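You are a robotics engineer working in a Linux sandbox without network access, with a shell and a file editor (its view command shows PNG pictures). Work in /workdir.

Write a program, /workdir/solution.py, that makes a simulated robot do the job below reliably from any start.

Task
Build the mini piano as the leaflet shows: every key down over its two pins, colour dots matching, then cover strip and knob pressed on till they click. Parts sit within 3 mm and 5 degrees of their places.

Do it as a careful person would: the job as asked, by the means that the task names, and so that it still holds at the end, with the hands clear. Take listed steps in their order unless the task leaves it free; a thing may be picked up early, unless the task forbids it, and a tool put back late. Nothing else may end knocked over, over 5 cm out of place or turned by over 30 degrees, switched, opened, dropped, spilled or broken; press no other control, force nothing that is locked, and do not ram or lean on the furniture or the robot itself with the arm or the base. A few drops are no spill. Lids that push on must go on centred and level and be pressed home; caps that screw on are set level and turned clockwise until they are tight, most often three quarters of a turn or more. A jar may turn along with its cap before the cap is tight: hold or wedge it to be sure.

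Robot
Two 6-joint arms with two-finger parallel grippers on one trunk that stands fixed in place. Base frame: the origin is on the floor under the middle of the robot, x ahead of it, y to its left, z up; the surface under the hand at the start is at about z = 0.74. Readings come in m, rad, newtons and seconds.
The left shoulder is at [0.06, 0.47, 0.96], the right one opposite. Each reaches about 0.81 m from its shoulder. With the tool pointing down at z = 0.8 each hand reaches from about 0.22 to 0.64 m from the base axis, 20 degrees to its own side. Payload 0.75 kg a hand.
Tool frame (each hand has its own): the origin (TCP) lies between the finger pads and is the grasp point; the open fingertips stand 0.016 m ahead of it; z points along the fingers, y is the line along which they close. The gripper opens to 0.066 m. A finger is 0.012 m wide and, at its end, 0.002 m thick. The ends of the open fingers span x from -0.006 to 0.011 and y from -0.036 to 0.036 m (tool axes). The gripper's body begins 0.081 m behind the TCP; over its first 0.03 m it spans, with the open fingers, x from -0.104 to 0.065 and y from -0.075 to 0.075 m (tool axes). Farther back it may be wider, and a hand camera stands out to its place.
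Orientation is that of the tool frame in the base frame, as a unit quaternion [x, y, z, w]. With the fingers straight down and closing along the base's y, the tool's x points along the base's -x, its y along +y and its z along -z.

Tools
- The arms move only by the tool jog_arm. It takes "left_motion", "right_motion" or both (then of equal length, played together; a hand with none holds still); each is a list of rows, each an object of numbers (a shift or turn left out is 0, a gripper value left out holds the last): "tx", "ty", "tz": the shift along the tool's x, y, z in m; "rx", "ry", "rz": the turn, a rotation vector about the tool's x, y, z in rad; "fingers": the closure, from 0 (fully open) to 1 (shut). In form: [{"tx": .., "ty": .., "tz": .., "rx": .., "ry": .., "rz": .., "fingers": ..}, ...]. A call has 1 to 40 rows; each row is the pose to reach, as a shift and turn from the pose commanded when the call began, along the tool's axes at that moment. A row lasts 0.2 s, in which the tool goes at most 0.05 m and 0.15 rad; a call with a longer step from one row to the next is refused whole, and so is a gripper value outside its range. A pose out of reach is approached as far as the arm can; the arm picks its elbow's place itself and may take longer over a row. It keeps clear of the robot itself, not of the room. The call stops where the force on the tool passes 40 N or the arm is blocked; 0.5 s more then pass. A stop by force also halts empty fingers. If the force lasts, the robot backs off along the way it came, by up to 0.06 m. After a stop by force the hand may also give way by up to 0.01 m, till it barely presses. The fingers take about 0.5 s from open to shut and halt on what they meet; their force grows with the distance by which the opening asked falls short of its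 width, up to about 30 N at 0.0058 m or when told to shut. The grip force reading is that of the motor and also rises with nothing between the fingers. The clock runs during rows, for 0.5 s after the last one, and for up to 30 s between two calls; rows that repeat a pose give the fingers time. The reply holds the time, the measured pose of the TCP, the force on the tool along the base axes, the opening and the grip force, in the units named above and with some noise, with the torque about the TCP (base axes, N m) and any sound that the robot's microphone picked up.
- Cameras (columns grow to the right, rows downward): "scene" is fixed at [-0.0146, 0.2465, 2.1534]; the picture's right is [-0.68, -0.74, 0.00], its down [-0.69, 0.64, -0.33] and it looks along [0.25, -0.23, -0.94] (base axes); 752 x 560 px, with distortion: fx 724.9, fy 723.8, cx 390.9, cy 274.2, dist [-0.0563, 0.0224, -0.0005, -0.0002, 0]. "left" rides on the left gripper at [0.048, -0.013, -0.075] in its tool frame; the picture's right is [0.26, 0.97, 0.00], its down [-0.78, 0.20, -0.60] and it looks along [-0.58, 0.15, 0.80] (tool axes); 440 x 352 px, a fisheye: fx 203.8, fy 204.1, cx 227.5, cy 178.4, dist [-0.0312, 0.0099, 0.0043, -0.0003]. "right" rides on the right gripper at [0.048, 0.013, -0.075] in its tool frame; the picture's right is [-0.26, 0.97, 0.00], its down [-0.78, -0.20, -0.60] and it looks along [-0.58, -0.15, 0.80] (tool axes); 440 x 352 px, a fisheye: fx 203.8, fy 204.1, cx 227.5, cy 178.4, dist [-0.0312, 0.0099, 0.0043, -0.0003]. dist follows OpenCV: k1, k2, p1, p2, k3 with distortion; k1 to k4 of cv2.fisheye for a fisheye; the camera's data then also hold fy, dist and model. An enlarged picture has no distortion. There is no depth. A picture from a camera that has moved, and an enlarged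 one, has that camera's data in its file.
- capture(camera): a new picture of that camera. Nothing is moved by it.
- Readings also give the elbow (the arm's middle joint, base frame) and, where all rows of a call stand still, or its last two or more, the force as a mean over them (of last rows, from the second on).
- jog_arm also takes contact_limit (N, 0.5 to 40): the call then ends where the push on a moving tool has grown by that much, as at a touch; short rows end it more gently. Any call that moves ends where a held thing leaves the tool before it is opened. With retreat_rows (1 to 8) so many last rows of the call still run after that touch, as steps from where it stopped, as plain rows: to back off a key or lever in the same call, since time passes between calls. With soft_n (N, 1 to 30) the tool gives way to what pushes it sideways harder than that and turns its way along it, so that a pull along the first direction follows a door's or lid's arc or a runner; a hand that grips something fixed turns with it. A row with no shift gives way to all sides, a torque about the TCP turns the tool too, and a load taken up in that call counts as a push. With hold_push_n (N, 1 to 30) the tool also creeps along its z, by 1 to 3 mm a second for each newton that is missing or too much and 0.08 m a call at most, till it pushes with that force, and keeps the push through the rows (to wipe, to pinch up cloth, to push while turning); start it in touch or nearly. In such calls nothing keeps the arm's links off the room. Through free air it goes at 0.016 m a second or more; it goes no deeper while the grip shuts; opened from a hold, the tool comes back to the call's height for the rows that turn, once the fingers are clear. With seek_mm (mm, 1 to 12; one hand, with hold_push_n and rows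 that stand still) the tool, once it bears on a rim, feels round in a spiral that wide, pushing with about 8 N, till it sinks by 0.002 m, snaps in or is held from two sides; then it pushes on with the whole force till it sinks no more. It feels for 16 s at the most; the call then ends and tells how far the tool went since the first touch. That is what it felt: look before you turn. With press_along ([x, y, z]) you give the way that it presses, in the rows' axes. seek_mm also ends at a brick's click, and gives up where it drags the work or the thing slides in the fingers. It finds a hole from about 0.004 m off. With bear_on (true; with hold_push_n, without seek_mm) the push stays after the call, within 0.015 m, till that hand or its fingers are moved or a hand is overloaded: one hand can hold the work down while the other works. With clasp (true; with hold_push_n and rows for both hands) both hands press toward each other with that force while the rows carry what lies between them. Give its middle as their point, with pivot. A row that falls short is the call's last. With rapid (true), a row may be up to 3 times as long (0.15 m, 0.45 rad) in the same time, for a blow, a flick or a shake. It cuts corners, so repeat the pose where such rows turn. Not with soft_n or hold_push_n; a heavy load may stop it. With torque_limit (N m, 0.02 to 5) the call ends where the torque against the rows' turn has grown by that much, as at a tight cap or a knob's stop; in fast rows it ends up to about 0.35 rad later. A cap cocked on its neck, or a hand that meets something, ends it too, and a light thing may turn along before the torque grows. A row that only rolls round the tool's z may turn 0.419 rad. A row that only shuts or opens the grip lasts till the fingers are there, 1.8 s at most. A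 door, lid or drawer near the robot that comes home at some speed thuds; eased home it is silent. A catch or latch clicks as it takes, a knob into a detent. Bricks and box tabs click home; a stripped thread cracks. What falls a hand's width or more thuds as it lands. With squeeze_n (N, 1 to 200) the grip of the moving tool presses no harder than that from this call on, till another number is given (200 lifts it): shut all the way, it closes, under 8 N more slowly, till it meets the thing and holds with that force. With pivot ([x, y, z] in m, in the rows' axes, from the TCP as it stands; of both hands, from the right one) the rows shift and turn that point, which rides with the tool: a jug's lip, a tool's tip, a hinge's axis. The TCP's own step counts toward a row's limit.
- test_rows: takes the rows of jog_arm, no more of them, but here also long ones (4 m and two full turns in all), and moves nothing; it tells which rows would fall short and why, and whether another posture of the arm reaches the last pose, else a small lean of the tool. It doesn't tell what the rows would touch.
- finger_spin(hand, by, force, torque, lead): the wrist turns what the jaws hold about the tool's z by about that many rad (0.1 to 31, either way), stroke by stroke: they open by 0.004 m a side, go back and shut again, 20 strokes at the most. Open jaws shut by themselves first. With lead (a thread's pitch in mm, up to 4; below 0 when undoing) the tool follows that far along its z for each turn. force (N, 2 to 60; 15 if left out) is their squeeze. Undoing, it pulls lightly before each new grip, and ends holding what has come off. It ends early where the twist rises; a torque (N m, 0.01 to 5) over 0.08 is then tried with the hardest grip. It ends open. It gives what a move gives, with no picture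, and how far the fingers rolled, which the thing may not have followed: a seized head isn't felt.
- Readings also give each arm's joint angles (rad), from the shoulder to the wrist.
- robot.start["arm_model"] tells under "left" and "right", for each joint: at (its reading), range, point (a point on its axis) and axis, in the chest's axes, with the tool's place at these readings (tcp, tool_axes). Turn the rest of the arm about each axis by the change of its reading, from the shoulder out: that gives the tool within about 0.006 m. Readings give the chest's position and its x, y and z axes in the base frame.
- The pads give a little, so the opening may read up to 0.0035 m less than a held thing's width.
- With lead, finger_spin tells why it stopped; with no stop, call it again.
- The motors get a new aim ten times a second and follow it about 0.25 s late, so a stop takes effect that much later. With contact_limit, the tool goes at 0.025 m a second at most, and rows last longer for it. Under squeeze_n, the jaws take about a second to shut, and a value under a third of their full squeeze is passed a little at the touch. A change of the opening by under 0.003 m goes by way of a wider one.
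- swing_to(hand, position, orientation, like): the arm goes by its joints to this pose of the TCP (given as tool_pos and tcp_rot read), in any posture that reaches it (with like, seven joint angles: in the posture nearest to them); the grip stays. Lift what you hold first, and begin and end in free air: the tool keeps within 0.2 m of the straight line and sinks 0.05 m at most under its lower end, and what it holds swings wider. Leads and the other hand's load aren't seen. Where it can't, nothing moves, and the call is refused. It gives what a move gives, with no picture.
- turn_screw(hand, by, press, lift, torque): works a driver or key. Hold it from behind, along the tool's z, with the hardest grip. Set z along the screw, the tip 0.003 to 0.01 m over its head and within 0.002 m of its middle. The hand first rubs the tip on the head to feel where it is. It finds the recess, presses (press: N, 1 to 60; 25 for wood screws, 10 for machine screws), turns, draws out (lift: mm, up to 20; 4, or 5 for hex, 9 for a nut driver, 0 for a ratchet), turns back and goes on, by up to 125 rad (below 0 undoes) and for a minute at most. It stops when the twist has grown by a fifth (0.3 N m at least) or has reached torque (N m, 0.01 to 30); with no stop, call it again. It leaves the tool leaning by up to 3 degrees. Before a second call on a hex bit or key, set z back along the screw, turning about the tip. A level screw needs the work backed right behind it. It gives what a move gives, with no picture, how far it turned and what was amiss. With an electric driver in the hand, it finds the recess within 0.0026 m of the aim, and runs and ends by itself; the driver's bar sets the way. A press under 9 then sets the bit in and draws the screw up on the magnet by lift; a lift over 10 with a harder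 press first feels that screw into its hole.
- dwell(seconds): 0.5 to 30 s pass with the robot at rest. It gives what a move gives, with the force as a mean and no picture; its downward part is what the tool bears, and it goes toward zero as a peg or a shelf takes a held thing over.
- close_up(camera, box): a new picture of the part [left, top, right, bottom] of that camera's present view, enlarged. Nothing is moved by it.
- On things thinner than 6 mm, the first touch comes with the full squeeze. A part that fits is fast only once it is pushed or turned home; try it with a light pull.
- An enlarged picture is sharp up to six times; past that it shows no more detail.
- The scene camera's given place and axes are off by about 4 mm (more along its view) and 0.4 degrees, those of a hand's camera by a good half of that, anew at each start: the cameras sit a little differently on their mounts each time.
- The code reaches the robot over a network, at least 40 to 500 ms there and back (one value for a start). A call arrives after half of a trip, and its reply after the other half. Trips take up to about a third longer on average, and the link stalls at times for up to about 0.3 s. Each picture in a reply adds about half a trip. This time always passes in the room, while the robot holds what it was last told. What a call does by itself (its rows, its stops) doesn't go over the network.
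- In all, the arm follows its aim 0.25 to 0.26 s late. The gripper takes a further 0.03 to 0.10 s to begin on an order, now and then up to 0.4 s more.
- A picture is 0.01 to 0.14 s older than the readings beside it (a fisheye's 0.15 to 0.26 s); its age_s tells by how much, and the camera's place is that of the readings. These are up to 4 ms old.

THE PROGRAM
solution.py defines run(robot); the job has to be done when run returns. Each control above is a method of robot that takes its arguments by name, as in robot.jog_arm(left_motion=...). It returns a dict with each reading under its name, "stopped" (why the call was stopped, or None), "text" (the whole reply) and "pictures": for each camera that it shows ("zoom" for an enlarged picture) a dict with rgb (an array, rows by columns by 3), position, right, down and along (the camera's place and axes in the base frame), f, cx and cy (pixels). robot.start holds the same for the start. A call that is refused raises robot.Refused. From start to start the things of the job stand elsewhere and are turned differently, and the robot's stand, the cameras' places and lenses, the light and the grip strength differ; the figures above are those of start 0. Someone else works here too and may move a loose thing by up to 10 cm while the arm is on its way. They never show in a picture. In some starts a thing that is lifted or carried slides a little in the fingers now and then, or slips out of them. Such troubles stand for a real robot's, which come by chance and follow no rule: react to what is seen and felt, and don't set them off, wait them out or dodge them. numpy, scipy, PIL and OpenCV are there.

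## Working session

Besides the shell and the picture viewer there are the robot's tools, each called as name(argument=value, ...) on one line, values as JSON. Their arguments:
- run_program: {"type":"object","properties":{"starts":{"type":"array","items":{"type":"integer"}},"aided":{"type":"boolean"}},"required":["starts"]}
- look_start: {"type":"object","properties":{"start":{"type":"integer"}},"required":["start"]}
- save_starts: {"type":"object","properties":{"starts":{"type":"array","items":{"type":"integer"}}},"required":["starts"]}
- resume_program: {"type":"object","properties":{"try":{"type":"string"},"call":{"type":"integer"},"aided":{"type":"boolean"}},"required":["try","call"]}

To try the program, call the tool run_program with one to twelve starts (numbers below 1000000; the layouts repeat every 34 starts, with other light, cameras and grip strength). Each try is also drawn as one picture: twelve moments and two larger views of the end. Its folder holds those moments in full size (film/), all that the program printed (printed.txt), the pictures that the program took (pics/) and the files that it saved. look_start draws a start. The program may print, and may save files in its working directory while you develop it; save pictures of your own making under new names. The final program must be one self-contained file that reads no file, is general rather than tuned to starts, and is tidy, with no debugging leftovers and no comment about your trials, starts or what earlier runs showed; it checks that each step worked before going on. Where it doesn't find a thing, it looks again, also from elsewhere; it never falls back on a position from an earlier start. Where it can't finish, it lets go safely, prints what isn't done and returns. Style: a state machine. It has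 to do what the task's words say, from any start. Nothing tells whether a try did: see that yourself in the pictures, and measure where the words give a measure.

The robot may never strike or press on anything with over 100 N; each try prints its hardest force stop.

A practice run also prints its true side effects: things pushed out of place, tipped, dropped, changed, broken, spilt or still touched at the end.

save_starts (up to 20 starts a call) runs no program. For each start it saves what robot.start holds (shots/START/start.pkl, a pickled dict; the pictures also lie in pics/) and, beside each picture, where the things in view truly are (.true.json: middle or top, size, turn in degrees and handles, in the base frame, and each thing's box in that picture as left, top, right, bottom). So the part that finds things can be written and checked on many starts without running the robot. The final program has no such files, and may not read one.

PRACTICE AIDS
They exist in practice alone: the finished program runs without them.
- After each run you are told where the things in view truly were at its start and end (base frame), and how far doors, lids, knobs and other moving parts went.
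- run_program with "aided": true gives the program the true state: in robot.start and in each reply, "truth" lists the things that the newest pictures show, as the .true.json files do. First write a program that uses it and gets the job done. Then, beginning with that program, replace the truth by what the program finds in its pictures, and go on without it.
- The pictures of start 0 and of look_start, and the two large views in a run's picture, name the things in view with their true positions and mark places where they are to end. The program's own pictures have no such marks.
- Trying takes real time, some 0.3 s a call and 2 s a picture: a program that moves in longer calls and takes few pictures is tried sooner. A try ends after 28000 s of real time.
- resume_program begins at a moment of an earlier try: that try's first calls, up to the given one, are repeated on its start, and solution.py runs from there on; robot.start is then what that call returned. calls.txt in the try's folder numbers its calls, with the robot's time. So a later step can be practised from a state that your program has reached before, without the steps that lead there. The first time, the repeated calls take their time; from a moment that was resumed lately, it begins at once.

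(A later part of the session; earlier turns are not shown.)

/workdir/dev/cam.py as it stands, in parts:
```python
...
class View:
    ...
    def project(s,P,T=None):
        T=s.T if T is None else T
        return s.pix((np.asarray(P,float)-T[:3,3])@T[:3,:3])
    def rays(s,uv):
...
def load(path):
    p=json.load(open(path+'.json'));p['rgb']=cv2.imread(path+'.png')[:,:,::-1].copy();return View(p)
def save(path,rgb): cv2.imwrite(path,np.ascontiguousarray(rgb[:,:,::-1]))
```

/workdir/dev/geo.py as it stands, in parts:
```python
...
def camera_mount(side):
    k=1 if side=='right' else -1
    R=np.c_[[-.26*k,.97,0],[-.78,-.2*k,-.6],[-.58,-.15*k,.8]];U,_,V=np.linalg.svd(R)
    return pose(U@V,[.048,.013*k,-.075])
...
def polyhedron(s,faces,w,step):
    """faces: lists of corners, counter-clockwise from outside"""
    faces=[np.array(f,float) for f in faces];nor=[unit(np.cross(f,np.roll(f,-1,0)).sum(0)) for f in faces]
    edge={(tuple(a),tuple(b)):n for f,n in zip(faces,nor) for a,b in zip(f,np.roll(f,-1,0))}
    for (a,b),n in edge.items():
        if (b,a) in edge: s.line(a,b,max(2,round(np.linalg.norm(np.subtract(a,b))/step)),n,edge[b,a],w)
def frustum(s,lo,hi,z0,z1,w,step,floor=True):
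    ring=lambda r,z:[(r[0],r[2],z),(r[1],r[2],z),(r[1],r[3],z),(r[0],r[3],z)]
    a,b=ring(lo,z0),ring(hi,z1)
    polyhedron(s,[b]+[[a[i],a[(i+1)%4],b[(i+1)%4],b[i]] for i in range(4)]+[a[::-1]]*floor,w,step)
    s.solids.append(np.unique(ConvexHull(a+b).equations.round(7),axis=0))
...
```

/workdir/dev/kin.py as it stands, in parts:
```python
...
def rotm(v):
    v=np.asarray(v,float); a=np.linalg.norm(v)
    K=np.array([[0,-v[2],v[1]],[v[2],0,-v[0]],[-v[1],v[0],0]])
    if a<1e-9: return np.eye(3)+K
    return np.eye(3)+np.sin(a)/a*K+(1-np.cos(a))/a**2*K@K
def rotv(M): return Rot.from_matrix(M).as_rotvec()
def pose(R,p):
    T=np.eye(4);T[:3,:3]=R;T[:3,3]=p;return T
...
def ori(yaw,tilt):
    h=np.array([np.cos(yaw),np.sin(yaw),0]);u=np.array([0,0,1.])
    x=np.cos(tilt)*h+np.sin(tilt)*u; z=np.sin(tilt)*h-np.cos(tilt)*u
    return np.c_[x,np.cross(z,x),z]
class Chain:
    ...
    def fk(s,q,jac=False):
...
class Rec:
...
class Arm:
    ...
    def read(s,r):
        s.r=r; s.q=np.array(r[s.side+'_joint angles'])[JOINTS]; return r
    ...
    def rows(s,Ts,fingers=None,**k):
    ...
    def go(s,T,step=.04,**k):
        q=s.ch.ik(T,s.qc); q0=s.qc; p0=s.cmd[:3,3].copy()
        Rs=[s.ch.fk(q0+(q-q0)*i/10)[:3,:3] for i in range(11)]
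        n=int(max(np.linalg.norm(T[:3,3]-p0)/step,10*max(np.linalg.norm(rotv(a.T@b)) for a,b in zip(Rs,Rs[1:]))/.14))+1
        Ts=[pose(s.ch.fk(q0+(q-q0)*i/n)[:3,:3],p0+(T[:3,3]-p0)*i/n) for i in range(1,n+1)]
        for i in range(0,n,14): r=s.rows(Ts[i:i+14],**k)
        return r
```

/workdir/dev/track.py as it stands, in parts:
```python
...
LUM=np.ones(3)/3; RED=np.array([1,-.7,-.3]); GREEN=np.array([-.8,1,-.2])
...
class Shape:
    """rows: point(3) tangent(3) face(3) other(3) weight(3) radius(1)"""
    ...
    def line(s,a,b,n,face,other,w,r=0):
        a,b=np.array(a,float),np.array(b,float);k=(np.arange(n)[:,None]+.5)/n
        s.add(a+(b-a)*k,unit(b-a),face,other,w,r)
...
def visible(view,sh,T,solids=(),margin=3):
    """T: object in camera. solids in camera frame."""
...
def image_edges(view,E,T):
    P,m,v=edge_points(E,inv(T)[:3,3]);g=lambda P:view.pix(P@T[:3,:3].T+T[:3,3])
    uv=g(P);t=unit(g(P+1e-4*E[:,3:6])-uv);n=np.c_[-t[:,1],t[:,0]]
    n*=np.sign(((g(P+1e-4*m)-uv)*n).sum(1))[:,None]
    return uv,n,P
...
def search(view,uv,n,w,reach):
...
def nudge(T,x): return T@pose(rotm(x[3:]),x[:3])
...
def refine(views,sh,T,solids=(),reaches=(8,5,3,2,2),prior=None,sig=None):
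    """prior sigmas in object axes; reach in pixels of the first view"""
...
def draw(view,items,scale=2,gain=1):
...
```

View /workdir/start0/pics/000_scene.png

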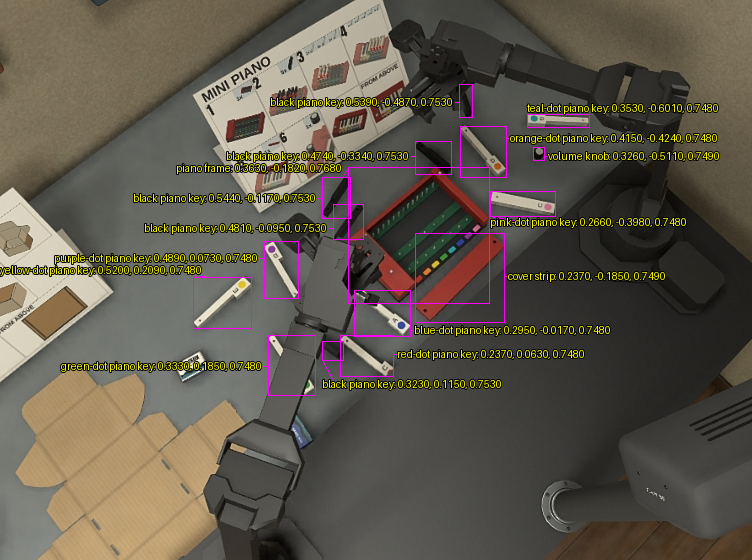

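```bash
cd /workdir; cat solution.py; cat tmp/an9.py; ls runs/006_start4/pics | head -80; ls runs/003_start4/pics; cat shots/4/*/*scene*.true.json 2>/dev/null | head -50; ls shots/4 shots/4/*
```

```text
import sys; sys.path.insert(0,'/workdir/dev')
from cam import *
def run(robot):
    tr=robot.start['truth']
    fr=[t for t in tr if t['name']=='piano frame'][0]['centre']
    robot=Rec(robot)
    L=Arm(robot,'left');Rr=Arm(robot,'right')
    pi=np.pi
    L.swing(pose(ori(pi,0),[.30,.45,1.05])); Rr.swing(pose(ori(pi,0),[.25,-.62,1.05]))
    r=robot.capture(camera='scene');v=View(r['pictures']['scene']);tr=r['truth']
    for dy in (-.065,.065):
        u,w=v.project(np.array(fr)+[0,dy,0]); robot.close_up(camera='scene',box=[u-70,w-56,u+70,w+56])
    def ok(A,T):
        q=A.ch.ik(T,A.qc); return q is not None and abs(q[5])<3.0 and q[4]>.15
    def shot(A,pts=()):
        robot.dwell(seconds=.5)
        v=View(robot.capture(camera=A.side)['pictures'][A.side])
        for P in pts:
            uv=v.project(P);lo=np.maximum(uv.min(0)-12,0);hi=np.minimum(uv.max(0)+12,[440,352])
            if (hi-lo).min()>20: robot.close_up(camera=A.side,box=[*lo,*hi])
    quad=[np.array([[fr[0]+a*sx,fr[1]+b*sy,.77] for a in (0,.08) for b in (0,.127)]) for sx in (1,-1) for sy in (1,-1)]
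    if abs(fr[1]+.132)<.01:
        Rr.go(pose(ori(pi,0),[fr[0],fr[1],.92]))
        for dx,dy,z,yaw,tilt in [(0,0,.90,pi,0),(-.08,0,.85,pi,-.3),(0,.0,.89,-pi/2,0),(0,-.08,.87,-pi/2,-.2),(0,0,.89,0,.3),(0.03,0,.87,0,0),(-.04,0,.86,0,.45),(0,.0,.89,pi/2,0)]:
            T=pose(ori(yaw,tilt),[fr[0]+dx,fr[1]+dy,z])
            if ok(Rr,T): Rr.go(T); shot(Rr,quad)
        Rr.go(pose(ori(pi,0),[fr[0],fr[1],.92]))
        for nm,k in (('black',4),('teal',0),('pink',0),('cover',0),('volume',0)):
            t=[t for t in tr if t['name'].startswith(nm)][k];c=np.array(t['centre']);a=np.radians(t['yaw'])
            P=c+np.array([[x,y,z] for x in(-.5,.5) for y in (-.5,.5) for z in (-.5,.5)])*t['size']@rotm([0,0,a]).T
            for yaw,tilt in ((pi,0),(pi,-.35),(-pi/2,-.1),(0,0),(pi/2,0)):
                R=ori(yaw,tilt);T=pose(R,np.r_[c[:2]+R[:2,0]*(.02-tilt*.12),.83])
                if nm=='volume' and yaw!=pi: continue
                if ok(Rr,T): Rr.go(T); shot(Rr,[P])
    else:
        rng=np.random.default_rng(0)
        for A in (Rr,L):
            A.go(pose(ori(pi,0),[.35,-.05 if A is Rr else .05,.95]));n=0
            while n<(36 if A is Rr else 20):
                yaw=rng.choice([pi,pi,0,0,pi/2,-pi/2])+rng.uniform(-.3,.3);tilt=rng.uniform(-.3,.5);R=ori(yaw,tilt)
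                T=pose(R,np.r_[np.array(fr[:2])+R[:2,0]*(.02-tilt*.12)+rng.uniform(-.09,.09,2),rng.uniform(.84,.92)])
                if ok(A,T): A.go(T); shot(A); n+=1
            A.go(pose(ori(pi,0),[.3,-.5 if A is Rr else .5,1.0]))
    robot.save()
import sys,glob; sys.path.insert(0,'dev')
from ba import *
np.set_printoptions(precision=1,suppress=True,linewidth=200)
out=pickle.load(open('tmp/poses.pkl','rb'))
st,log=pickle.load(open('runs/004_start4/fric.pkl','rb'))
I=[i for i,(n,k,r,t) in enumerate(log) if n=='capture'][1:]
ch=Chain(st,'right');M=inv(ch.home)@View(st['pictures']['right']).T
os_=out[2][2][-len(I):];D0=None
for i,o in zip(I,os_):
    q=np.array(log[i-1][2]['right_joint angles'])[JOINTS];A=o['cam']@inv(M);B=o['true']@inv(M);D=inv(A)@B
    if D0 is None: D0=D
    E=inv(D0)@D
    print(log[i-1][1]['right_motion'],E[:3,3]*1e3,rotv(E[:3,:3])*1e3,'moved since reply',(A[:3,3]-log[i-1][2]['right_tool_pos'])*1e3,(q*1e3).astype(int))
000_left.json
000_left.png
000_right.json
000_right.png
000_scene.json
000_scene.png
003_scene.json
003_scene.png
004_zoom.json
004_zoom.png
005_zoom.json
005_zoom.png
010_right.json
010_right.png
011_zoom.json
011_zoom.png
012_zoom.json
012_zoom.png
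013_zoom.json
013_zoom.png
014_zoom.json
014_zoom.png
018_right.json
018_right.png
019_zoom.json
019_zoom.png
020_zoom.json
020_zoom.png
021_zoom.json
021_zoom.png
022_zoom.json
022_zoom.png
026_right.json
026_right.png
027_zoom.json
027_zoom.png
028_zoom.json
028_zoom.png
029_zoom.json
029_zoom.png
030_zoom.json
030_zoom.png
034_right.json
034_right.png
035_zoom.json
035_zoom.png
036_zoom.json
036_zoom.png
037_zoom.json
037_zoom.png
038_zoom.json
038_zoom.png
042_right.json
042_right.png
043_zoom.json
043_zoom.png
044_zoom.json
044_zoom.png
045_zoom.json
045_zoom.png
046_zoom.json
046_zoom.png
050_right.json
050_right.png
051_zoom.json
051_zoom.png
052_zoom.json
052_zoom.png
053_zoom.json
053_zoom.png
054_zoom.json
054_zoom.png
058_right.json
058_right.png
059_zoom.json
059_zoom.png
060_zoom.json
060_zoom.png
061_zoom.json
061_zoom.png
000_left.json
000_left.png
000_right.json
000_right.png
000_scene.json
000_scene.png
003_scene.json
003_scene.png
004_zoom.json
004_zoom.png
005_zoom.json
005_zoom.png
006_zoom.json
006_zoom.png
007_zoom.json
007_zoom.png
008_zoom.json
008_zoom.png
009_zoom.json
009_zoom.png
010_zoom.json
010_zoom.png
011_zoom.json
011_zoom.png
012_zoom.json
012_zoom.png
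013_zoom.json
013_zoom.png
015_zoom.json
015_zoom.png
016_zoom.json
016_zoom.png
018_right.json
018_right.png
019_zoom.json
019_zoom.png
{"time_s": 0.0, "things": [{"name": "red-dot piano key", "centre": [0.378, 0.11, 0.748], "size": [0.022, 0.135, 0.016], "yaw": -91.0, "tilt": 0, "foot_top_z": [0.74, 0.756], "box": [249, 267, 273, 339]}, {"name": "orange-dot piano key", "centre": [0.525, -0.488, 0.748], "size": [0.022, 0.135, 0.016], "yaw": -89.0, "tilt": 0, "foot_top_z": [0.74, 0.756], "box": [604, 243, 624, 321]}, {"name": "yellow-dot piano key", "centre": [0.601, 0.184, 0.748], "size": [0.022, 0.135, 0.016], "yaw": 97.0, "tilt": 0, "foot_top_z": [0.74, 0.756], "box": [237, 139, 258, 215]}, {"name": "green-dot piano key", "centre": [0.367, 0.181, 0.748], "size": [0.022, 0.135, 0.016], "yaw": -75.0, "tilt": 0, "foot_top_z": [0.74, 0.756], "box": [219, 297, 232, 341]}, {"name": "teal-dot piano key", "centre": [0.559, -0.331, 0.748], "size": [0.022, 0.135, 0.016], "yaw": -99.0, "tilt": 0, "foot_top_z": [0.74, 0.756], "box": [512, 210, 544, 286]}, {"name": "blue-dot piano key", "centre": [0.43, 0.041, 0.748], "size": [0.022, 0.135, 0.016], "yaw": -100.0, "tilt": 0, "foot_top_z": [0.74, 0.756], "box": [288, 246, 326, 322]}, {"name": "purple-dot piano key", "centre": [0.604, 0.115, 0.748], "size": [0.022, 0.135, 0.016], "yaw": -109.0, "tilt": 0, "foot_top_z": [0.74, 0.756], "box": [260, 148, 311, 217]}, {"name": "pink-dot piano key", "centre": [0.31, -0.352, 0.748], "size": [0.022, 0.135, 0.016], "yaw": 170.0, "tilt": 0, "foot_top_z": [0.74, 0.756], "box": [482, 371, 563, 411]}, {"name": "black piano key", "centre": [0.386, 0.265, 0.753], "size": [0.012, 0.094, 0.027], "yaw": -87.0, "tilt": 0, "foot_top_z": [0.74, 0.767], "box": [167, 259, 187, 311]}, {"name": "black piano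 key", "centre": [0.622, -0.103, 0.753], "size": [0.012, 0.094, 0.027], "yaw": -172.0, "tilt": 0, "foot_top_z": [0.74, 0.767], "box": [381, 185, 434, 197]}, {"name": "black piano key", "centre": [0.6, 0.289, 0.753], "size": [0.012, 0.094, 0.027], "yaw": -81.0, "tilt": 0, "foot_top_z": [0.74, 0.767], "box": [183, 142, 197, 194]}, {"name": "black piano key", "centre": [0.378, -0.544, 0.753], "size": [0.012, 0.094, 0.027], "yaw": -104.0, "tilt": 0, "foot_top_z": [0.74, 0.767], "box": [624, 344, 652, 397]}, {"name": "black piano key", "centre": [0.42, -0.336, 0.753], "size": [0.012, 0.094, 0.027], "yaw": -8.0, "tilt": 0, "foot_top_z": [0.74, 0.767], "box": [494, 313, 550, 338]}, {"name": "cover strip", "centre": [0.318, -0.122, 0.749], "size": [0.224, 0.042, 0.018], "yaw": -95.0, "tilt": 0, "foot_top_z": [0.74, 0.758], "box": [323, 334, 457, 379]}, {"name": "volume knob", "centre": [0.663, -0.242, 0.749], "size": [0.022, 0.022, 0.018], "yaw": -80.0, "tilt": 0, "foot_top_z": [0.74, 0.758], "box": [482, 176, 496, 191]}, {"name": "piano frame", "centre": [0.463, -0.132, 0.768], "size": [0.254, 0.161, 0.057], "yaw": -90.0, "tilt": 0, "foot_top_z": [0.74, 0.797], "box": [327, 220, 491, 340]}]}shots/4/start.pkl

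shots/4:
pics
start.pkl

shots/4/pics:
000_left.json
000_left.png
000_left.true.json
000_right.json
000_right.png
000_right.true.json
000_scene.json
000_scene.png
000_scene.true.json
```

```bash
cd /workdir; cat tmp/mont.py; ls runs/006_start4/pics | grep -v json | tail -n +48 | tr '\n' ' '; python3 tmp/mont.py tmp/a.png 3 runs/006_start4/pics/010_right.png runs/006_start4/pics/018_right.png runs/006_start4/pics/042_right.png runs/006_start4/pics/050_right.png runs/006_start4/pics/058_right.png runs/006_start4/pics/026_right.png
```

```text
import sys
from PIL import Image
out=sys.argv[1]; cols=int(sys.argv[2]); fs=sys.argv[3:]
ims=[Image.open(f).convert('RGB') for f in fs]
w=max(i.width for i in ims); h=max(i.height for i in ims)
rows=(len(ims)+cols-1)//cols
W=Image.new('RGB',(w*cols,h*rows))
for k,i in enumerate(ims): W.paste(i,((k%cols)*w,(k//cols)*h))
W.save(out)
079_zoom.png 083_right.png 084_zoom.png 088_right.png 089_zoom.png 093_right.png 094_zoom.png 101_right.png 102_zoom.png 106_right.png 107_zoom.png 110_right.png 111_zoom.png 115_right.png 116_zoom.png 120_right.png 121_zoom.png 127_right.png 128_zoom.png 132_right.png 133_zoom.png 136_right.png 137_zoom.png 141_right.png 142_zoom.png 145_right.png 146_zoom.png 152_right.png 153_zoom.png 157_right.png 158_zoom.png 161_right.png 162_zoom.png 166_right.png 167_zoom.png 170_right.png 171_zoom.png 177_right.png 178_zoom.png 182_right.png 183_zoom.png 
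```

View /workdir/tmp/a.png

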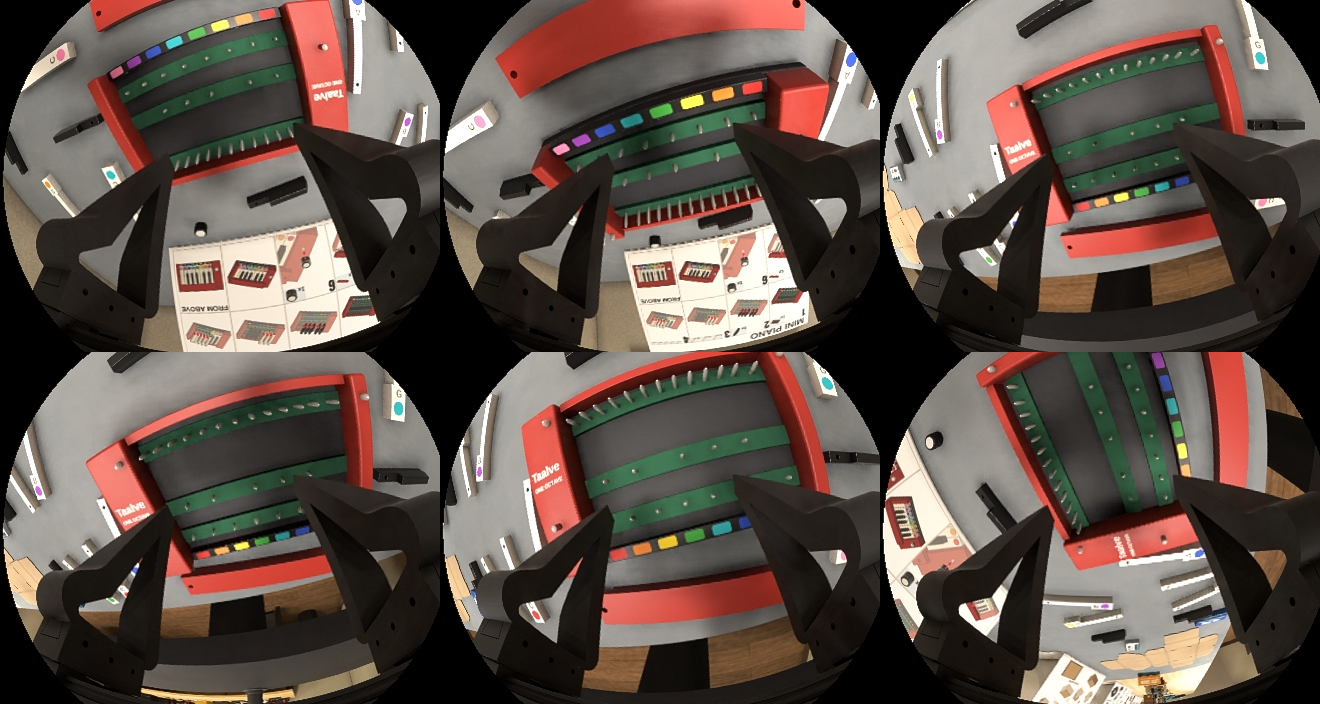

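```bash
cd /workdir; cp solution.py tmp/collect1.py; python3 - <<'E'
import pickle,numpy as np
np.set_printoptions(precision=4,suppress=True,linewidth=200)
s=pickle.load(open('shots/4/start.pkl','rb'))
for k,v in s['arm_model']['right'].items(): print(k,np.array(v))
print(np.array(s['arm_model']['left']['point'])[0])
import sys;sys.path.insert(0,'dev')
from kin import *
for n in (0,4,28):
  s=pickle.load(open(f'shots/{n}/start.pkl','rb'))
  for side in('left','right'):
    c=Chain(s,side);T,J=c.fk(np.zeros(6),True);print(n,side,T[:3].ravel())
print(J)
E
cat > solution.py <<'E'
import sys; sys.path.insert(0,'/workdir/dev')
from cam import *
def run(robot):
    robot=Rec(robot)
    L=Arm(robot,'left');R=Arm(robot,'right')
    pi=np.pi
    def zoom(cam,P,size):
        v=View(robot.capture(camera=cam)['pictures'][cam]);u,w=v.project(P)
        H,W=v.rgb.shape[:2];u=np.clip(u,size,W-size);w=np.clip(w,size,H-size)
        robot.close_up(camera=cam,box=[u-size,w-size,u+size,w+size])
    L.go(pose(ori(pi,0),[.33,.40,1.05]))
    R.go(pose(ori(pi,0),[.35,-.65,.83]))
    for A in (R,):
      for f in (0,.3,.55,.7,.85,1):
        A.rows([A.cmd]*4,fingers=f);print(f,A.r[A.side+'_grip_width'],A.r[A.side+'_grip_force'])
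        robot.capture(camera=A.side);robot.close_up(camera=A.side,box=[140,100,320,244])
    R.go(pose(ori(pi,0),[.35,-.5,1.05]))
    R.rows([R.cmd]*3,fingers=.6)
    for roll in (0,pi/2,-pi/2):
        T=pose(ori(0,pi/2)@rotm([0,0,roll]),[.62,-.25,1.15]);R.go(T);robot.dwell(seconds=1)
        P=np.array(R.r['right_tool_pos'])
        zoom('scene',P-[.08,0,0],110);zoom('scene',P,45)
    robot.save()
E
```

```text
at [0.9034 0.2841 0.     1.3881 0.001  1.483  0.8999]
range [[-3.0543  3.0543]
 [-1.8151  1.2217]
 [ 0.      0.    ]
 [ 0.0349  3.1067]
 [-3.0543  3.0543]
 [-1.8326  2.1991]
 [-3.0543  3.0543]]
point [[ 0.06   -0.47   -0.0481]
 [ 0.06   -0.47    0.    ]
 [ 0.06   -0.47    0.    ]
 [ 0.1474 -0.3591  0.2713]
 [ 0.2706 -0.2028  0.251 ]
 [ 0.3321 -0.1246  0.2409]
 [ 0.3312 -0.1257  0.1362]]
axis [[ 0.      0.      1.    ]
 [-0.7855  0.6189  0.    ]
 [ 0.      0.      0.    ]
 [-0.7855  0.6189  0.    ]
 [ 0.6157  0.7814 -0.1012]
 [-0.7854  0.619   0.001 ]
 [-0.0092 -0.0101 -0.9999]]
slides [False False False False False False False]
tcp [ 0.3304 -0.1266  0.0412]
tool_axes [[-1.     -0.0027  0.0085]
 [-0.0027  0.9999 -0.01  ]
 [-0.0084 -0.0101 -0.9999]]
[ 0.06   0.47  -0.048]
0 left [ 1.      0.001  -0.0009  0.1195 -0.001   1.      0.      0.47    0.0009 -0.      1.      1.7599]
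0 right [ 1.     -0.0009 -0.0009  0.1196  0.0009  1.      0.     -0.47    0.0009 -0.      1.      1.7599]
4 left [ 1.      0.0008 -0.0008  0.1195 -0.0008  1.     -0.      0.4701  0.0008  0.      1.      1.7598]
4 right [ 1.     -0.0008 -0.0008  0.1195  0.0008  1.     -0.     -0.47    0.0008  0.      1.      1.7598]
28 left [ 1.      0.0008 -0.0009  0.1196 -0.0008  1.     -0.      0.47    0.0009  0.      1.      1.7597]
28 right [ 1.     -0.0006 -0.0008  0.1196  0.0006  1.      0.     -0.47    0.0008 -0.      1.      1.7598]
[[ 0.      0.7998  0.4998  0.      0.1998  0.    ]
 [ 0.0595 -0.0001 -0.     -0.     -0.     -0.0001]
 [-0.     -0.0595  0.0001 -0.      0.      0.    ]
 [ 0.      0.0001  0.0001  0.      0.0001 -0.    ]
 [ 0.      1.      1.      0.      1.      0.    ]
 [ 1.      0.      0.      1.     -0.      1.    ]]
```

run_program(starts=[4])

```text
start 4: the program ran to its end; ended at 56 s after 42 calls; force stops 1, the hardest at 40 N; side effects: none; picture: runs/007_start4/film.png
truly, at the start (base frame, m): red-dot piano key middle [0.378, 0.11, 0.748], turned -91.0 degrees; orange-dot piano key middle [0.525, -0.488, 0.748], turned -89.0 degrees; yellow-dot piano key middle [0.601, 0.184, 0.748], turned 97.0 degrees; green-dot piano key middle [0.367, 0.181, 0.748], turned -75.0 degrees; teal-dot piano key middle [0.559, -0.331, 0.748], turned -99.0 degrees; blue-dot piano key middle [0.43, 0.041, 0.748], turned -100.0 degrees; purple-dot piano key middle [0.604, 0.115, 0.748], turned -109.0 degrees; pink-dot piano key middle [0.31, -0.352, 0.748], turned 170.0 degrees; black piano key middle [0.386, 0.265, 0.753], turned -87.0 degrees; black piano key middle [0.622, -0.103, 0.753], turned -172.0 degrees; black piano key middle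 [0.6, 0.289, 0.753], turned -81.0 degrees; black piano key middle [0.378, -0.544, 0.753], turned -104.0 degrees; black piano key middle [0.42, -0.336, 0.753], turned -8.0 degrees; cover strip middle [0.318, -0.122, 0.749], turned -95.0 degrees; volume knob middle [0.663, -0.242, 0.749], turned -80.0 degrees; piano frame middle [0.463, -0.132, 0.768], turned -90.0 degrees
truly, at the end (base frame, m): red-dot piano key middle [0.378, 0.11, 0.748], turned -91.0 degrees; orange-dot piano key middle [0.525, -0.488, 0.748], turned -89.0 degrees; yellow-dot piano key middle [0.601, 0.184, 0.748], turned 97.0 degrees; green-dot piano key middle [0.367, 0.181, 0.748], turned -75.0 degrees; teal-dot piano key middle [0.559, -0.331, 0.748], turned -99.0 degrees; blue-dot piano key middle [0.43, 0.041, 0.748], turned -100.0 degrees; purple-dot piano key middle [0.604, 0.115, 0.748], turned -109.0 degrees; pink-dot piano key middle [0.31, -0.352, 0.748], turned 170.0 degrees; black piano key middle [0.386, 0.265, 0.753], turned -87.0 degrees; black piano key middle [0.622, -0.103, 0.753], turned -172.0 degrees; black piano key middle [0.6, 0.289, 0.753], turned -81.0 degrees; black piano key middle [0.378, -0.544, 0.753], turned -104.0 degrees; black piano key middle [0.42, -0.336, 0.753], turned -8.0 degrees; cover strip middle [0.318, -0.122, 0.749], turned -95.0 degrees; volume knob middle [0.663, -0.242, 0.749], turned -80.0 degrees; memory stick box middle [0.335, 0.315, 0.748], turned -8.0 degrees
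STOP stopped in row 14 (right hand): the force on the tool passed its limit at 40 N (the readings are from after the stop); the commanded pose is now the measured one
0 0.0659 0.0
0.3 0.046 0.1
0.55 0.0297 0.0
0.7 0.02 0.1
0.85 0.0099 0.0
1 0.0 18.8
```

```bash
cd /workdir; cat runs/007_start4/calls.txt | cut -c1-200 | head -50; Z=$(ls runs/007_start4/pics/*zoom.png); echo $Z; python3 tmp/mont.py tmp/a.png 3 $(echo $Z | cut -d' ' -f1-6); python3 tmp/mont.py tmp/b.png 2 $(echo $Z | cut -d' ' -f7-12)
```

```text
1 2.5 s jog_arm
2 6.5 s jog_arm
3 8.1 s jog_arm
4 8.5 s capture
5 9.0 s close_up
6 11.0 s jog_arm
7 11.4 s capture
8 11.9 s close_up
9 13.9 s jog_arm
10 14.2 s capture
11 14.8 s close_up
12 16.8 s jog_arm
13 17.1 s capture
14 17.6 s close_up
15 19.6 s jog_arm
16 19.9 s capture
17 20.4 s close_up
18 22.4 s jog_arm
19 22.8 s capture
20 23.3 s close_up
21 25.7 s jog_arm
22 27.4 s jog_arm
23 31.1 s jog_arm
24 34.2 s jog_arm
25 36.1 s dwell
26 36.4 s capture
27 36.9 s close_up
28 37.4 s capture
29 38.0 s close_up
30 41.5 s jog_arm
31 43.4 s dwell
32 43.7 s capture
33 44.3 s close_up
34 44.8 s capture
35 45.3 s close_up
36 49.4 s jog_arm
37 52.0 s jog_arm
38 53.8 s dwell
39 54.2 s capture
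40 54.7 s close_up
41 55.3 s capture
42 55.8 s close_up
runs/007_start4/pics/006_zoom.png runs/007_start4/pics/009_zoom.png runs/007_start4/pics/013_zoom.png runs/007_start4/pics/016_zoom.png runs/007_start4/pics/020_zoom.png runs/007_start4/pics/023_zoom.png runs/007_start4/pics/032_zoom.png runs/007_start4/pics/034_zoom.png runs/007_start4/pics/039_zoom.png runs/007_start4/pics/041_zoom.png runs/007_start4/pics/047_zoom.png runs/007_start4/pics/049_zoom.png
```

View /workdir/tmp/a.png

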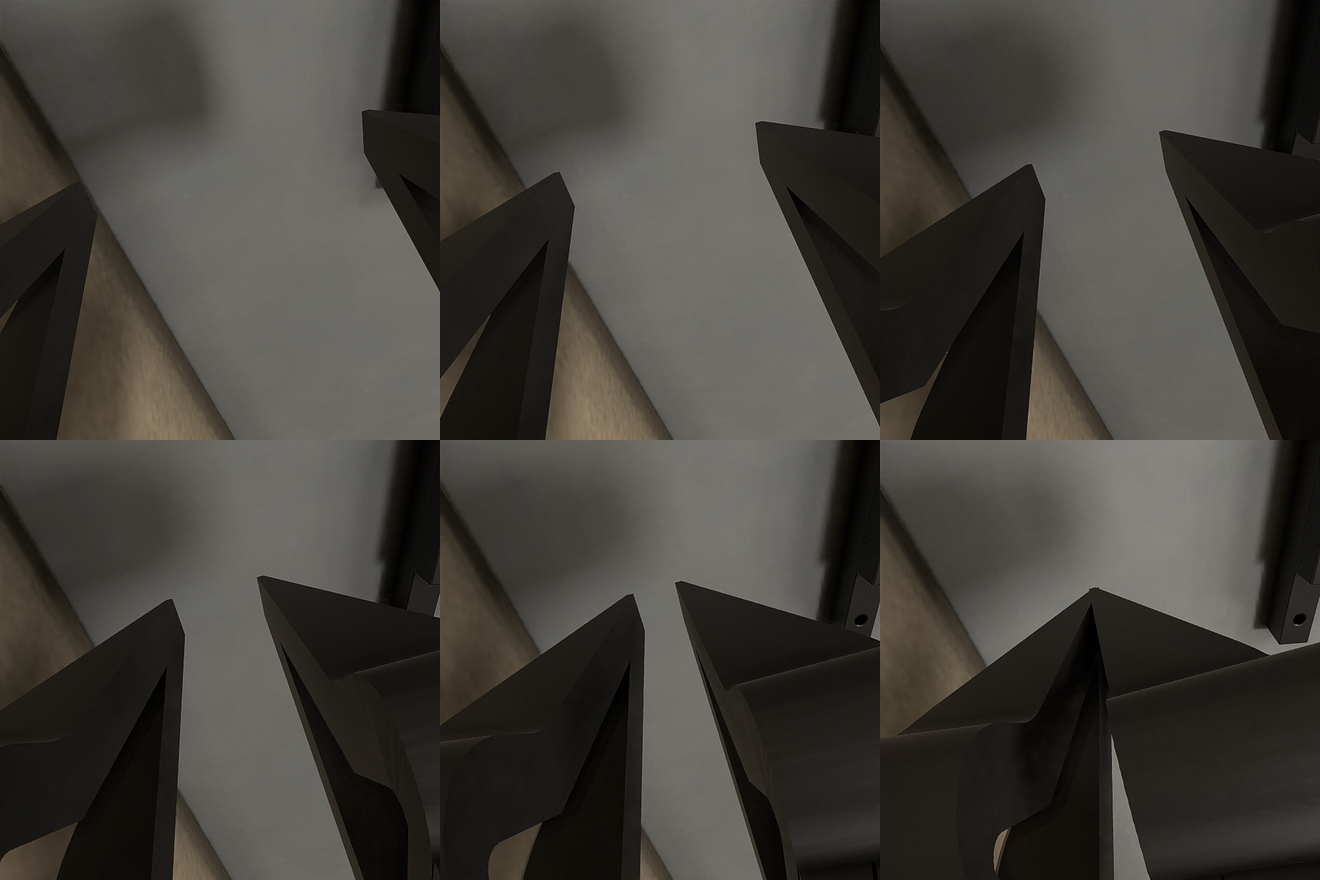

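View /workdir/tmp/b.png

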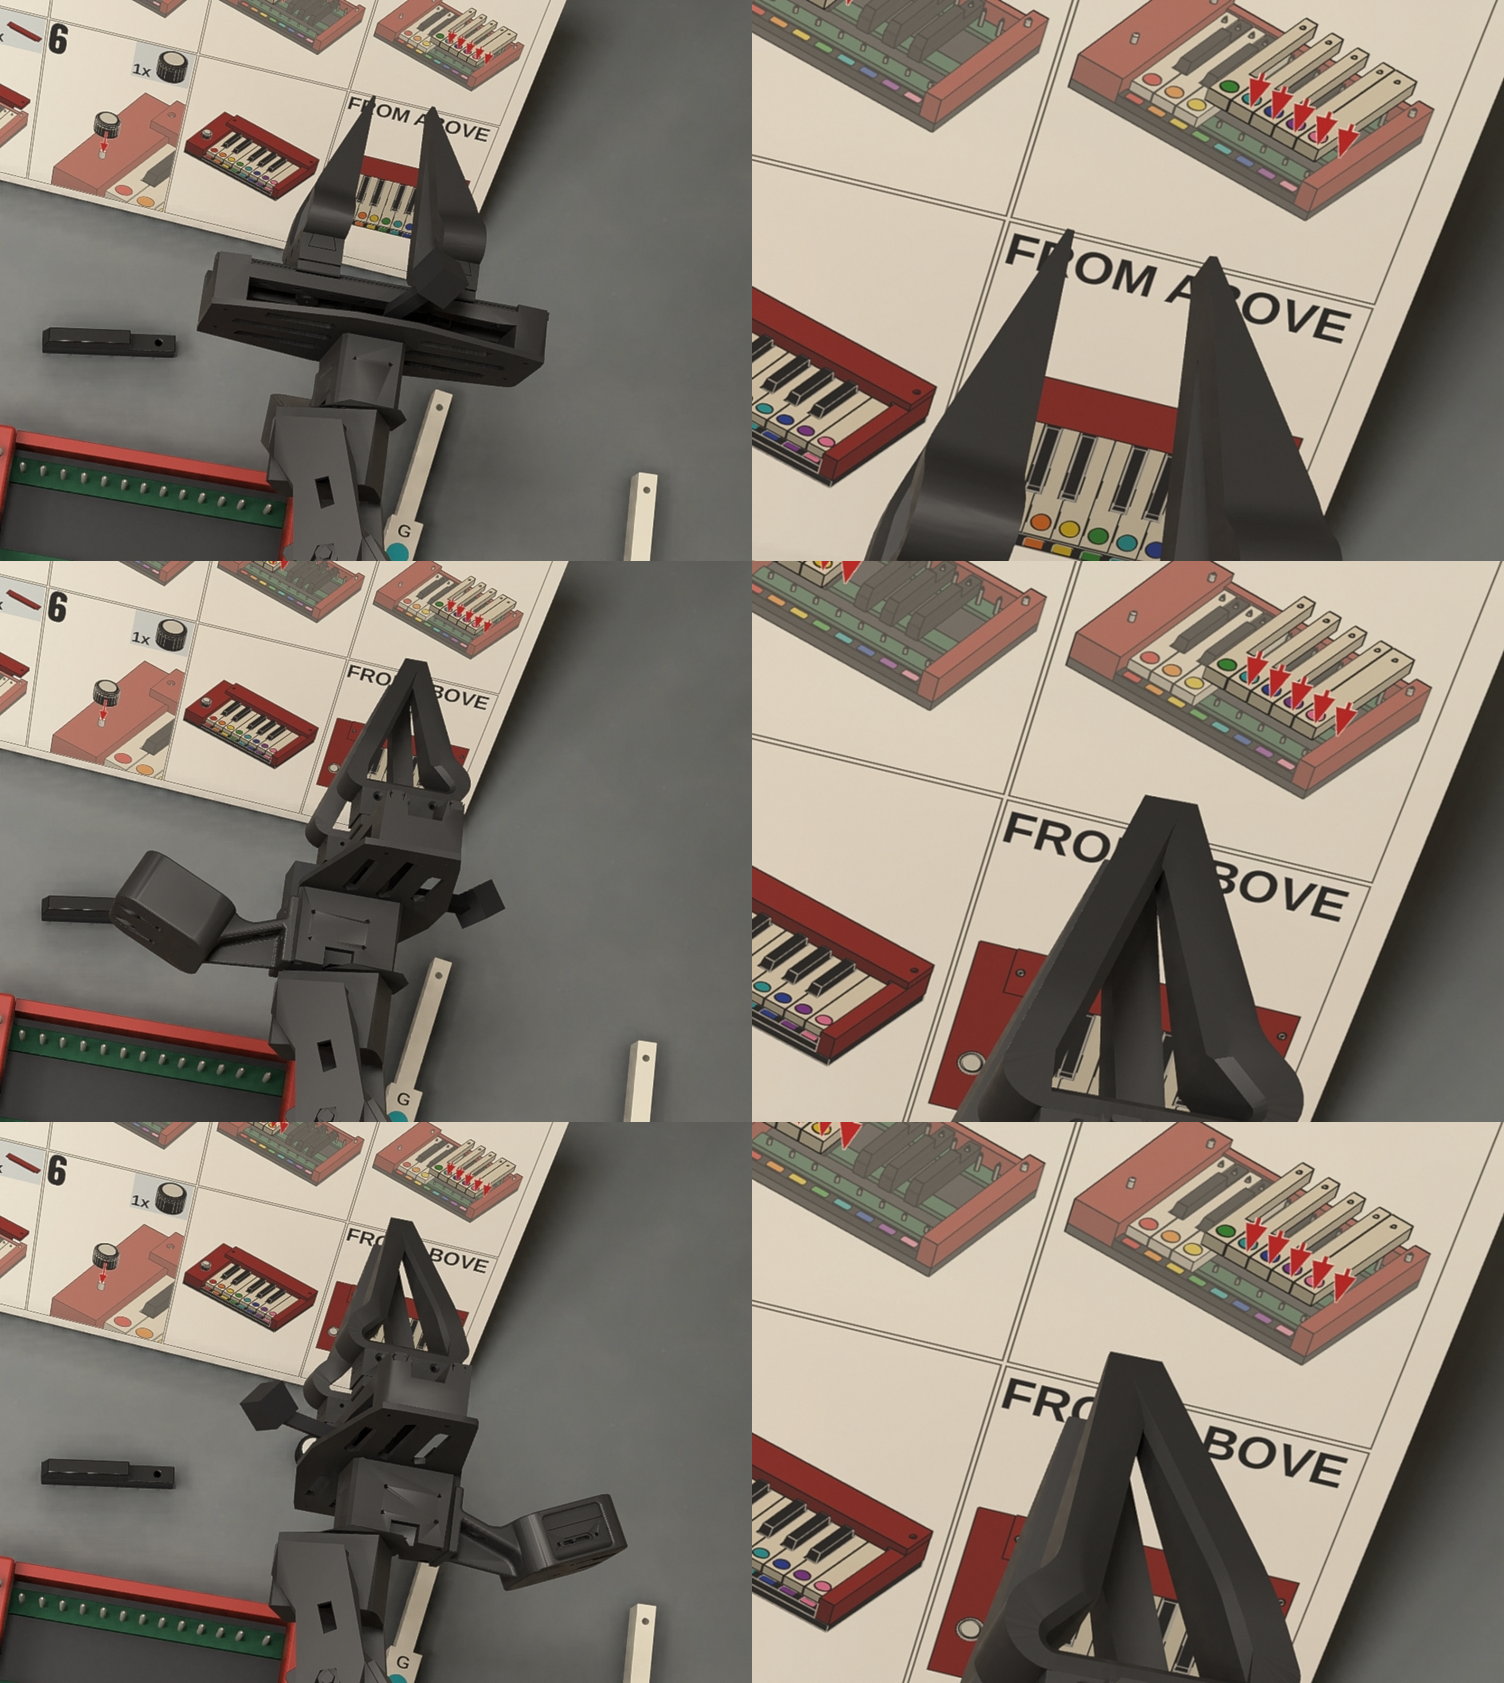

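```bash
cd /workdir; cat > tmp/an12.py <<'E'
import sys; sys.path.insert(0,'dev')
from geo import *
np.set_printoptions(precision=1,suppress=True,linewidth=200)
st,log=pickle.load(open('runs/007_start4/log.pkl','rb'))
for i in (1,2): print(log[i][2]['text'][:700])
print(log[1][1]['right_motion'][-3:])
Z=[i for i,l in enumerate(log) if l[0]=='close_up']
ch=Chain(st,'right')
def tool(i):
    while 'right_joint angles' not in log[i][2]: i-=1
    return ch.fk(np.array(log[i][2]['right_joint angles'])[JOINTS])
def meas(k,off,pts,axis,val=0):
    i=Z[k];v=View(log[i][2]['pictures']['zoom']);T=inv(tool(i))@v.T
    d=v.rays(np.array(pts,float)-off)@T[:3,:3].T;P=T[:3,3]+d*((val-T[axis,3])/d[:,axis])[:,None];print(k,'view dir',d[0]*100);return P*1e3
P=meas(8,(0,561),[(405,660),(427,662),(150,851),(110,905),(190,973),(235,915),(290,915),(362,790),(465,803),(455,868),(480,880),(504,908),(475,926),(470,775),(335,775)],1,0);print((P-P[:2].mean(0))[:,[0,2]].tolist().__repr__()[:0],np.round(P-P[:2].mean(0))[:,[0,2]].tolist())
P=meas(9,(752,561),[(1145,796),(1198,804),(990,1075),(1265,1012),(1303,1090)],1,.013);print(np.round(P-P[:2].mean(0),1)[:,[0,2]].tolist())
P=meas(7,(752,0),[(1066,230),(1074,231),(932,420),(1026,490),(1205,257),(1218,257),(1318,490),(1163,540),(890,515)],0,0);print(np.round(P-P[[1,4]].mean(0),1)[:,[1,2]].tolist())
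# own camera
M=camera_mount('right')
pts={0:[(80,181),(97,213),(363,110),(365,154)],1:[(557,172),(574,205),(756,122),(760,163)],2:[(1030,164),(1045,199),(1159,131),(1166,171)],3:[(171,599),(185,635),(258,577),(266,617)],4:[(632,594),(644,631),(675,582),(685,622)]}
for k,p in pts.items():
    i=Z[k];v=View(log[i][2]['pictures']['zoom']);T=inv(tool(i))@v.T;w=log[i-2][2]['right_grip_width']
    d=v.rays(np.array(p,float)-((k%3)*440,k//3*440))@T[:3,:3].T
    P=T[:3,3]+d*((.016-T[2,3])/d[:,2])[:,None];print(w,(P*1e3).ravel())
E
python3 tmp/an12.py
```

```text
t: 6.5
left_tool_pos: [0.332, 0.3984, 1.0465]
left_tcp_rot: [-0.001, 1.0, -0.005, -0.007]
left_wrist_force: [-2.7, 0.0, -2.0]
left_moment: [0.05, -0.19, -0.03]
left_grip_width: 0.066
left_grip_force: 0.2
left_joint angles: [0.248, -0.248, 0.0, 1.883, 0.014, 1.518, 0.248]
left_elbow: [0.0453, 0.4742, 1.2649]
right_tool_pos: [0.3519, -0.6185, 0.8329]
right_tcp_rot: [-0.001, 1.0, 0.017, -0.003]
right_wrist_force: [-3.1, 1.6, -0.6]
right_moment: [-0.12, -0.27, -0.08]
right_grip_width: 0.0659
right_grip_force: 0.0
right_joint angles: [-0.487, 0.197, 0.0, 2.149, 0.035, 0.817, -0.515]
right_elbow: [0.1638, -0.5256, 1.2414]
right joints allow a turn about the tool's z of: [3.491, -2.443]
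chest posit
t: 8.1
left_tool_pos: [0.3321, 0.3985, 1.0466]
left_tcp_rot: [-0.001, 1.0, -0.005, -0.007]
left_wrist_force: [-2.0, 0.3, -2.4]
left_mean force: [-2.33, -0.39, -1.42]
left_moment: [0.04, -0.17, 0.02]
left_grip_width: 0.066
left_grip_force: 0.0
left_joint angles: [0.246, -0.248, 0.0, 1.881, 0.014, 1.518, 0.248]
left_elbow: [0.0453, 0.4742, 1.2649]
right_tool_pos: [0.3519, -0.6185, 0.833]
right_tcp_rot: [-0.001, 1.0, 0.017, -0.004]
right_wrist_force: [-2.5, 1.4, -0.3]
right_mean force: [-2.87, 1.76, -0.88]
right_moment: [-0.08, -0.25, -0.06]
right_grip_width: 0.0659
right_grip_force: 0.0
right_joint angles: [-0.487, 0.197, 0.0, 2.147, 0.035, 0.819, -0.515]
right_elbow: [0.1638, -0.5256, 1.2414]
[{'tx': -0.017615184285260987, 'ty': -0.44727765210448445, 'tz': 0.15116690374072117, 'rx': -0.010839317043666044, 'ry': -0.007930382743891976, 'rz': 0.001989367027415759}, {'tx': -0.0190831163090327, 'ty': -0.4845507897798582, 'tz': 0.16376414571911457, 'rx': -0.01054963730552818, 'ry': -0.008846805023526081, 'rz': 0.0020616927374130034}, {'tx': -0.020551048332804467, 'ty': -0.521823927455232, 'tz': 0.1763613876975081, 'rx': -0.010093101555227772, 'ry': -0.00967316315535087, 'rz': 0.002121897896830878}]
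8 view dir [13.6 88.2 45.2]
 [[-5.0, -0.0], [5.0, 0.0], [-105.0, -110.0], [-119.0, -137.0], [-79.0, -162.0], [-64.0, -133.0], [-40.0, -128.0], [-16.0, -65.0], [30.0, -64.0], [30.0, -95.0], [41.0, -98.0], [54.0, -109.0], [42.0, -120.0], [31.0, -50.0], [-29.0, -60.0]]
9 view dir [13.6 88.1 45.3]
[[-5.1, -0.1], [5.1, 0.1], [-26.7, -60.8], [23.0, -39.5], [32.0, -53.7]]
7 view dir [-88.5  12.5  44.9]
[[-14.0, 0.3], [-12.5, 0.4], [-33.5, -41.4], [-14.4, -51.9], [12.5, -0.4], [14.9, 0.0], [39.1, -42.4], [12.0, -57.1], [-38.6, -61.1]]
0.0659 [  6.5 -30.6  16.   -3.  -30.5  16.    7.   35.4  16.   -3.6  35.3  16. ]
0.046 [  6.6 -20.8  16.   -3.  -20.2  16.    7.   25.7  16.   -3.2  25.5  16. ]
0.0297 [  6.2 -12.9  16.   -3.8 -12.6  16.    6.5  17.4  16.   -3.7  17.3  16. ]
0.02 [ 6.5 -8.2 16.  -3.5 -7.9 16.   6.7 12.2 16.  -3.7 12.1 16. ]
0.0099 [ 6.2 -3.  16.  -3.9 -3.  16.   6.6  7.1 16.  -4.   7.1 16. ]
```

```bash
cd /workdir
cat > tmp/an13.py <<'E'
import sys; sys.path.insert(0,'dev')
from ba import *
np.set_printoptions(precision=2,suppress=True,linewidth=200)
st,log=pickle.load(open('runs/007_start4/log.pkl','rb'))
from scipy.optimize import least_squares
Z=[i for i,l in enumerate(log) if l[0]=='close_up'][:5]
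M=camera_mount('right')
def fing(g,w):
    s=Shape();L=.03
    for k,o in((1,0),(-1,5)):
        a,s1,s2,t,sy=g[o:o+5];a/=1e3;t/=1e3
        y0=sorted([k*w/2,k*(w/2+t)]);y1=sorted([k*w/2,k*(w/2+t+sy*L)])
        frustum(s,(-a-s2*L,a+s1*L,*y1),(-a,a,*y0),-L,0,-LUM,.0016,False)
    return s
g=np.array([5.1,.4,.4,1.5,.45]*2);T=inv(M)@pose(np.eye(3),[.0015,.0022,.016])
V=[(View(log[i][2]['pictures']['zoom']),log[i-2][2]['right_grip_width']) for i in Z]
for reach in (14,10,6,4,3):
    obs=[]
    for v,w in V:
        sh=fing(g,w);i=visible(v,sh,T);uv,n,P=image_edges(v,sh.E[i],T);off,q=search(v,uv,n,sh.E[i,12:15],reach)
        obs.append((i,uv+n*off[:,None],n,q,len(sh.E)))
    def res(x):
        o=[]
        for (v,w),(i,uv,n,q,N) in zip(V,obs):
            sh=fing(g+x[:10],w)
            o.append(((image_edges(v,sh.E[i],nudge(T,np.r_[x[10:13]*1e-3,x[13:]*1e-3]))[0]-uv)*n).sum(1)*q)
        return np.concatenate(o+[x[:10]*.5,x[13:]*.3])
    try: r=least_squares(res,np.zeros(16),loss='cauchy',f_scale=reach/5,diff_step=None,x_scale=1,max_nfev=8)
    except Exception as e: print(e);break
    g=g+r.x[:10];T=nudge(T,r.x[10:]*1e-3);F=M@T;print(g,F[:3,3]*1e3,rotv(F[:3,:3])*1e3,np.median(abs(r.fun)))
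ims=[]
for v,w in V[::2]:
    sh=fing(g,w);T2,inf=refine(v,sh,T,reaches=(3,),sig=[1e-6]*6);ims.append(draw(v,[(sh,T,inf)],1,2))
save('tmp/a.png',np.hstack(ims))
E
sed -i 's/-LUM,.0016,False/-LUM,.00171,False/' tmp/an13.py; python3 - <<'E'
import re
s=open('/workdir/dev/geo.py').read()
s=s.replace("s.line(a,b,max(2,round(np.linalg.norm(np.subtract(a,b))/step)),n,edge[b,a],w)","s.line(a,b,max(2,round(np.linalg.norm(np.subtract(a,b))/step)) if step<1 else step,n,edge[b,a],w)")
open('/workdir/dev/geo.py','w').write(s)
E
sed -i 's/-LUM,.00171,False/-LUM,10,False/' tmp/an13.py; python3 tmp/an13.py
```

```text
[ 4.74  0.4  -0.08  1.5   0.45  5.22  0.4   0.12  1.5   0.45] [ 1.79  2.25 16.65] [-0.8   0.01 -0.1 ] 0.5750627495215648
[4.82 0.4  0.04 1.5  0.45 5.3  0.4  0.16 1.5  0.45] [ 1.62  2.27 16.57] [-0.85  0.01 -0.11] 0.5469730266174047
[4.85 0.4  0.08 1.5  0.45 5.31 0.4  0.16 1.5  0.45] [ 1.58  2.27 16.44] [-0.86  0.01 -0.11] 0.31410412567722545
[4.55 0.4  0.01 1.5  0.45 5.51 0.4  0.22 1.5  0.45] [ 1.56  2.14 16.21] [-27.88  -0.11  -0.26] 0.33287274396514777
[4.57 0.4  0.01 1.5  0.45 5.48 0.4  0.22 1.5  0.45] [ 1.55  2.13 16.2 ] [-28.31  -0.2   -0.32] 0.27895189323183567
```

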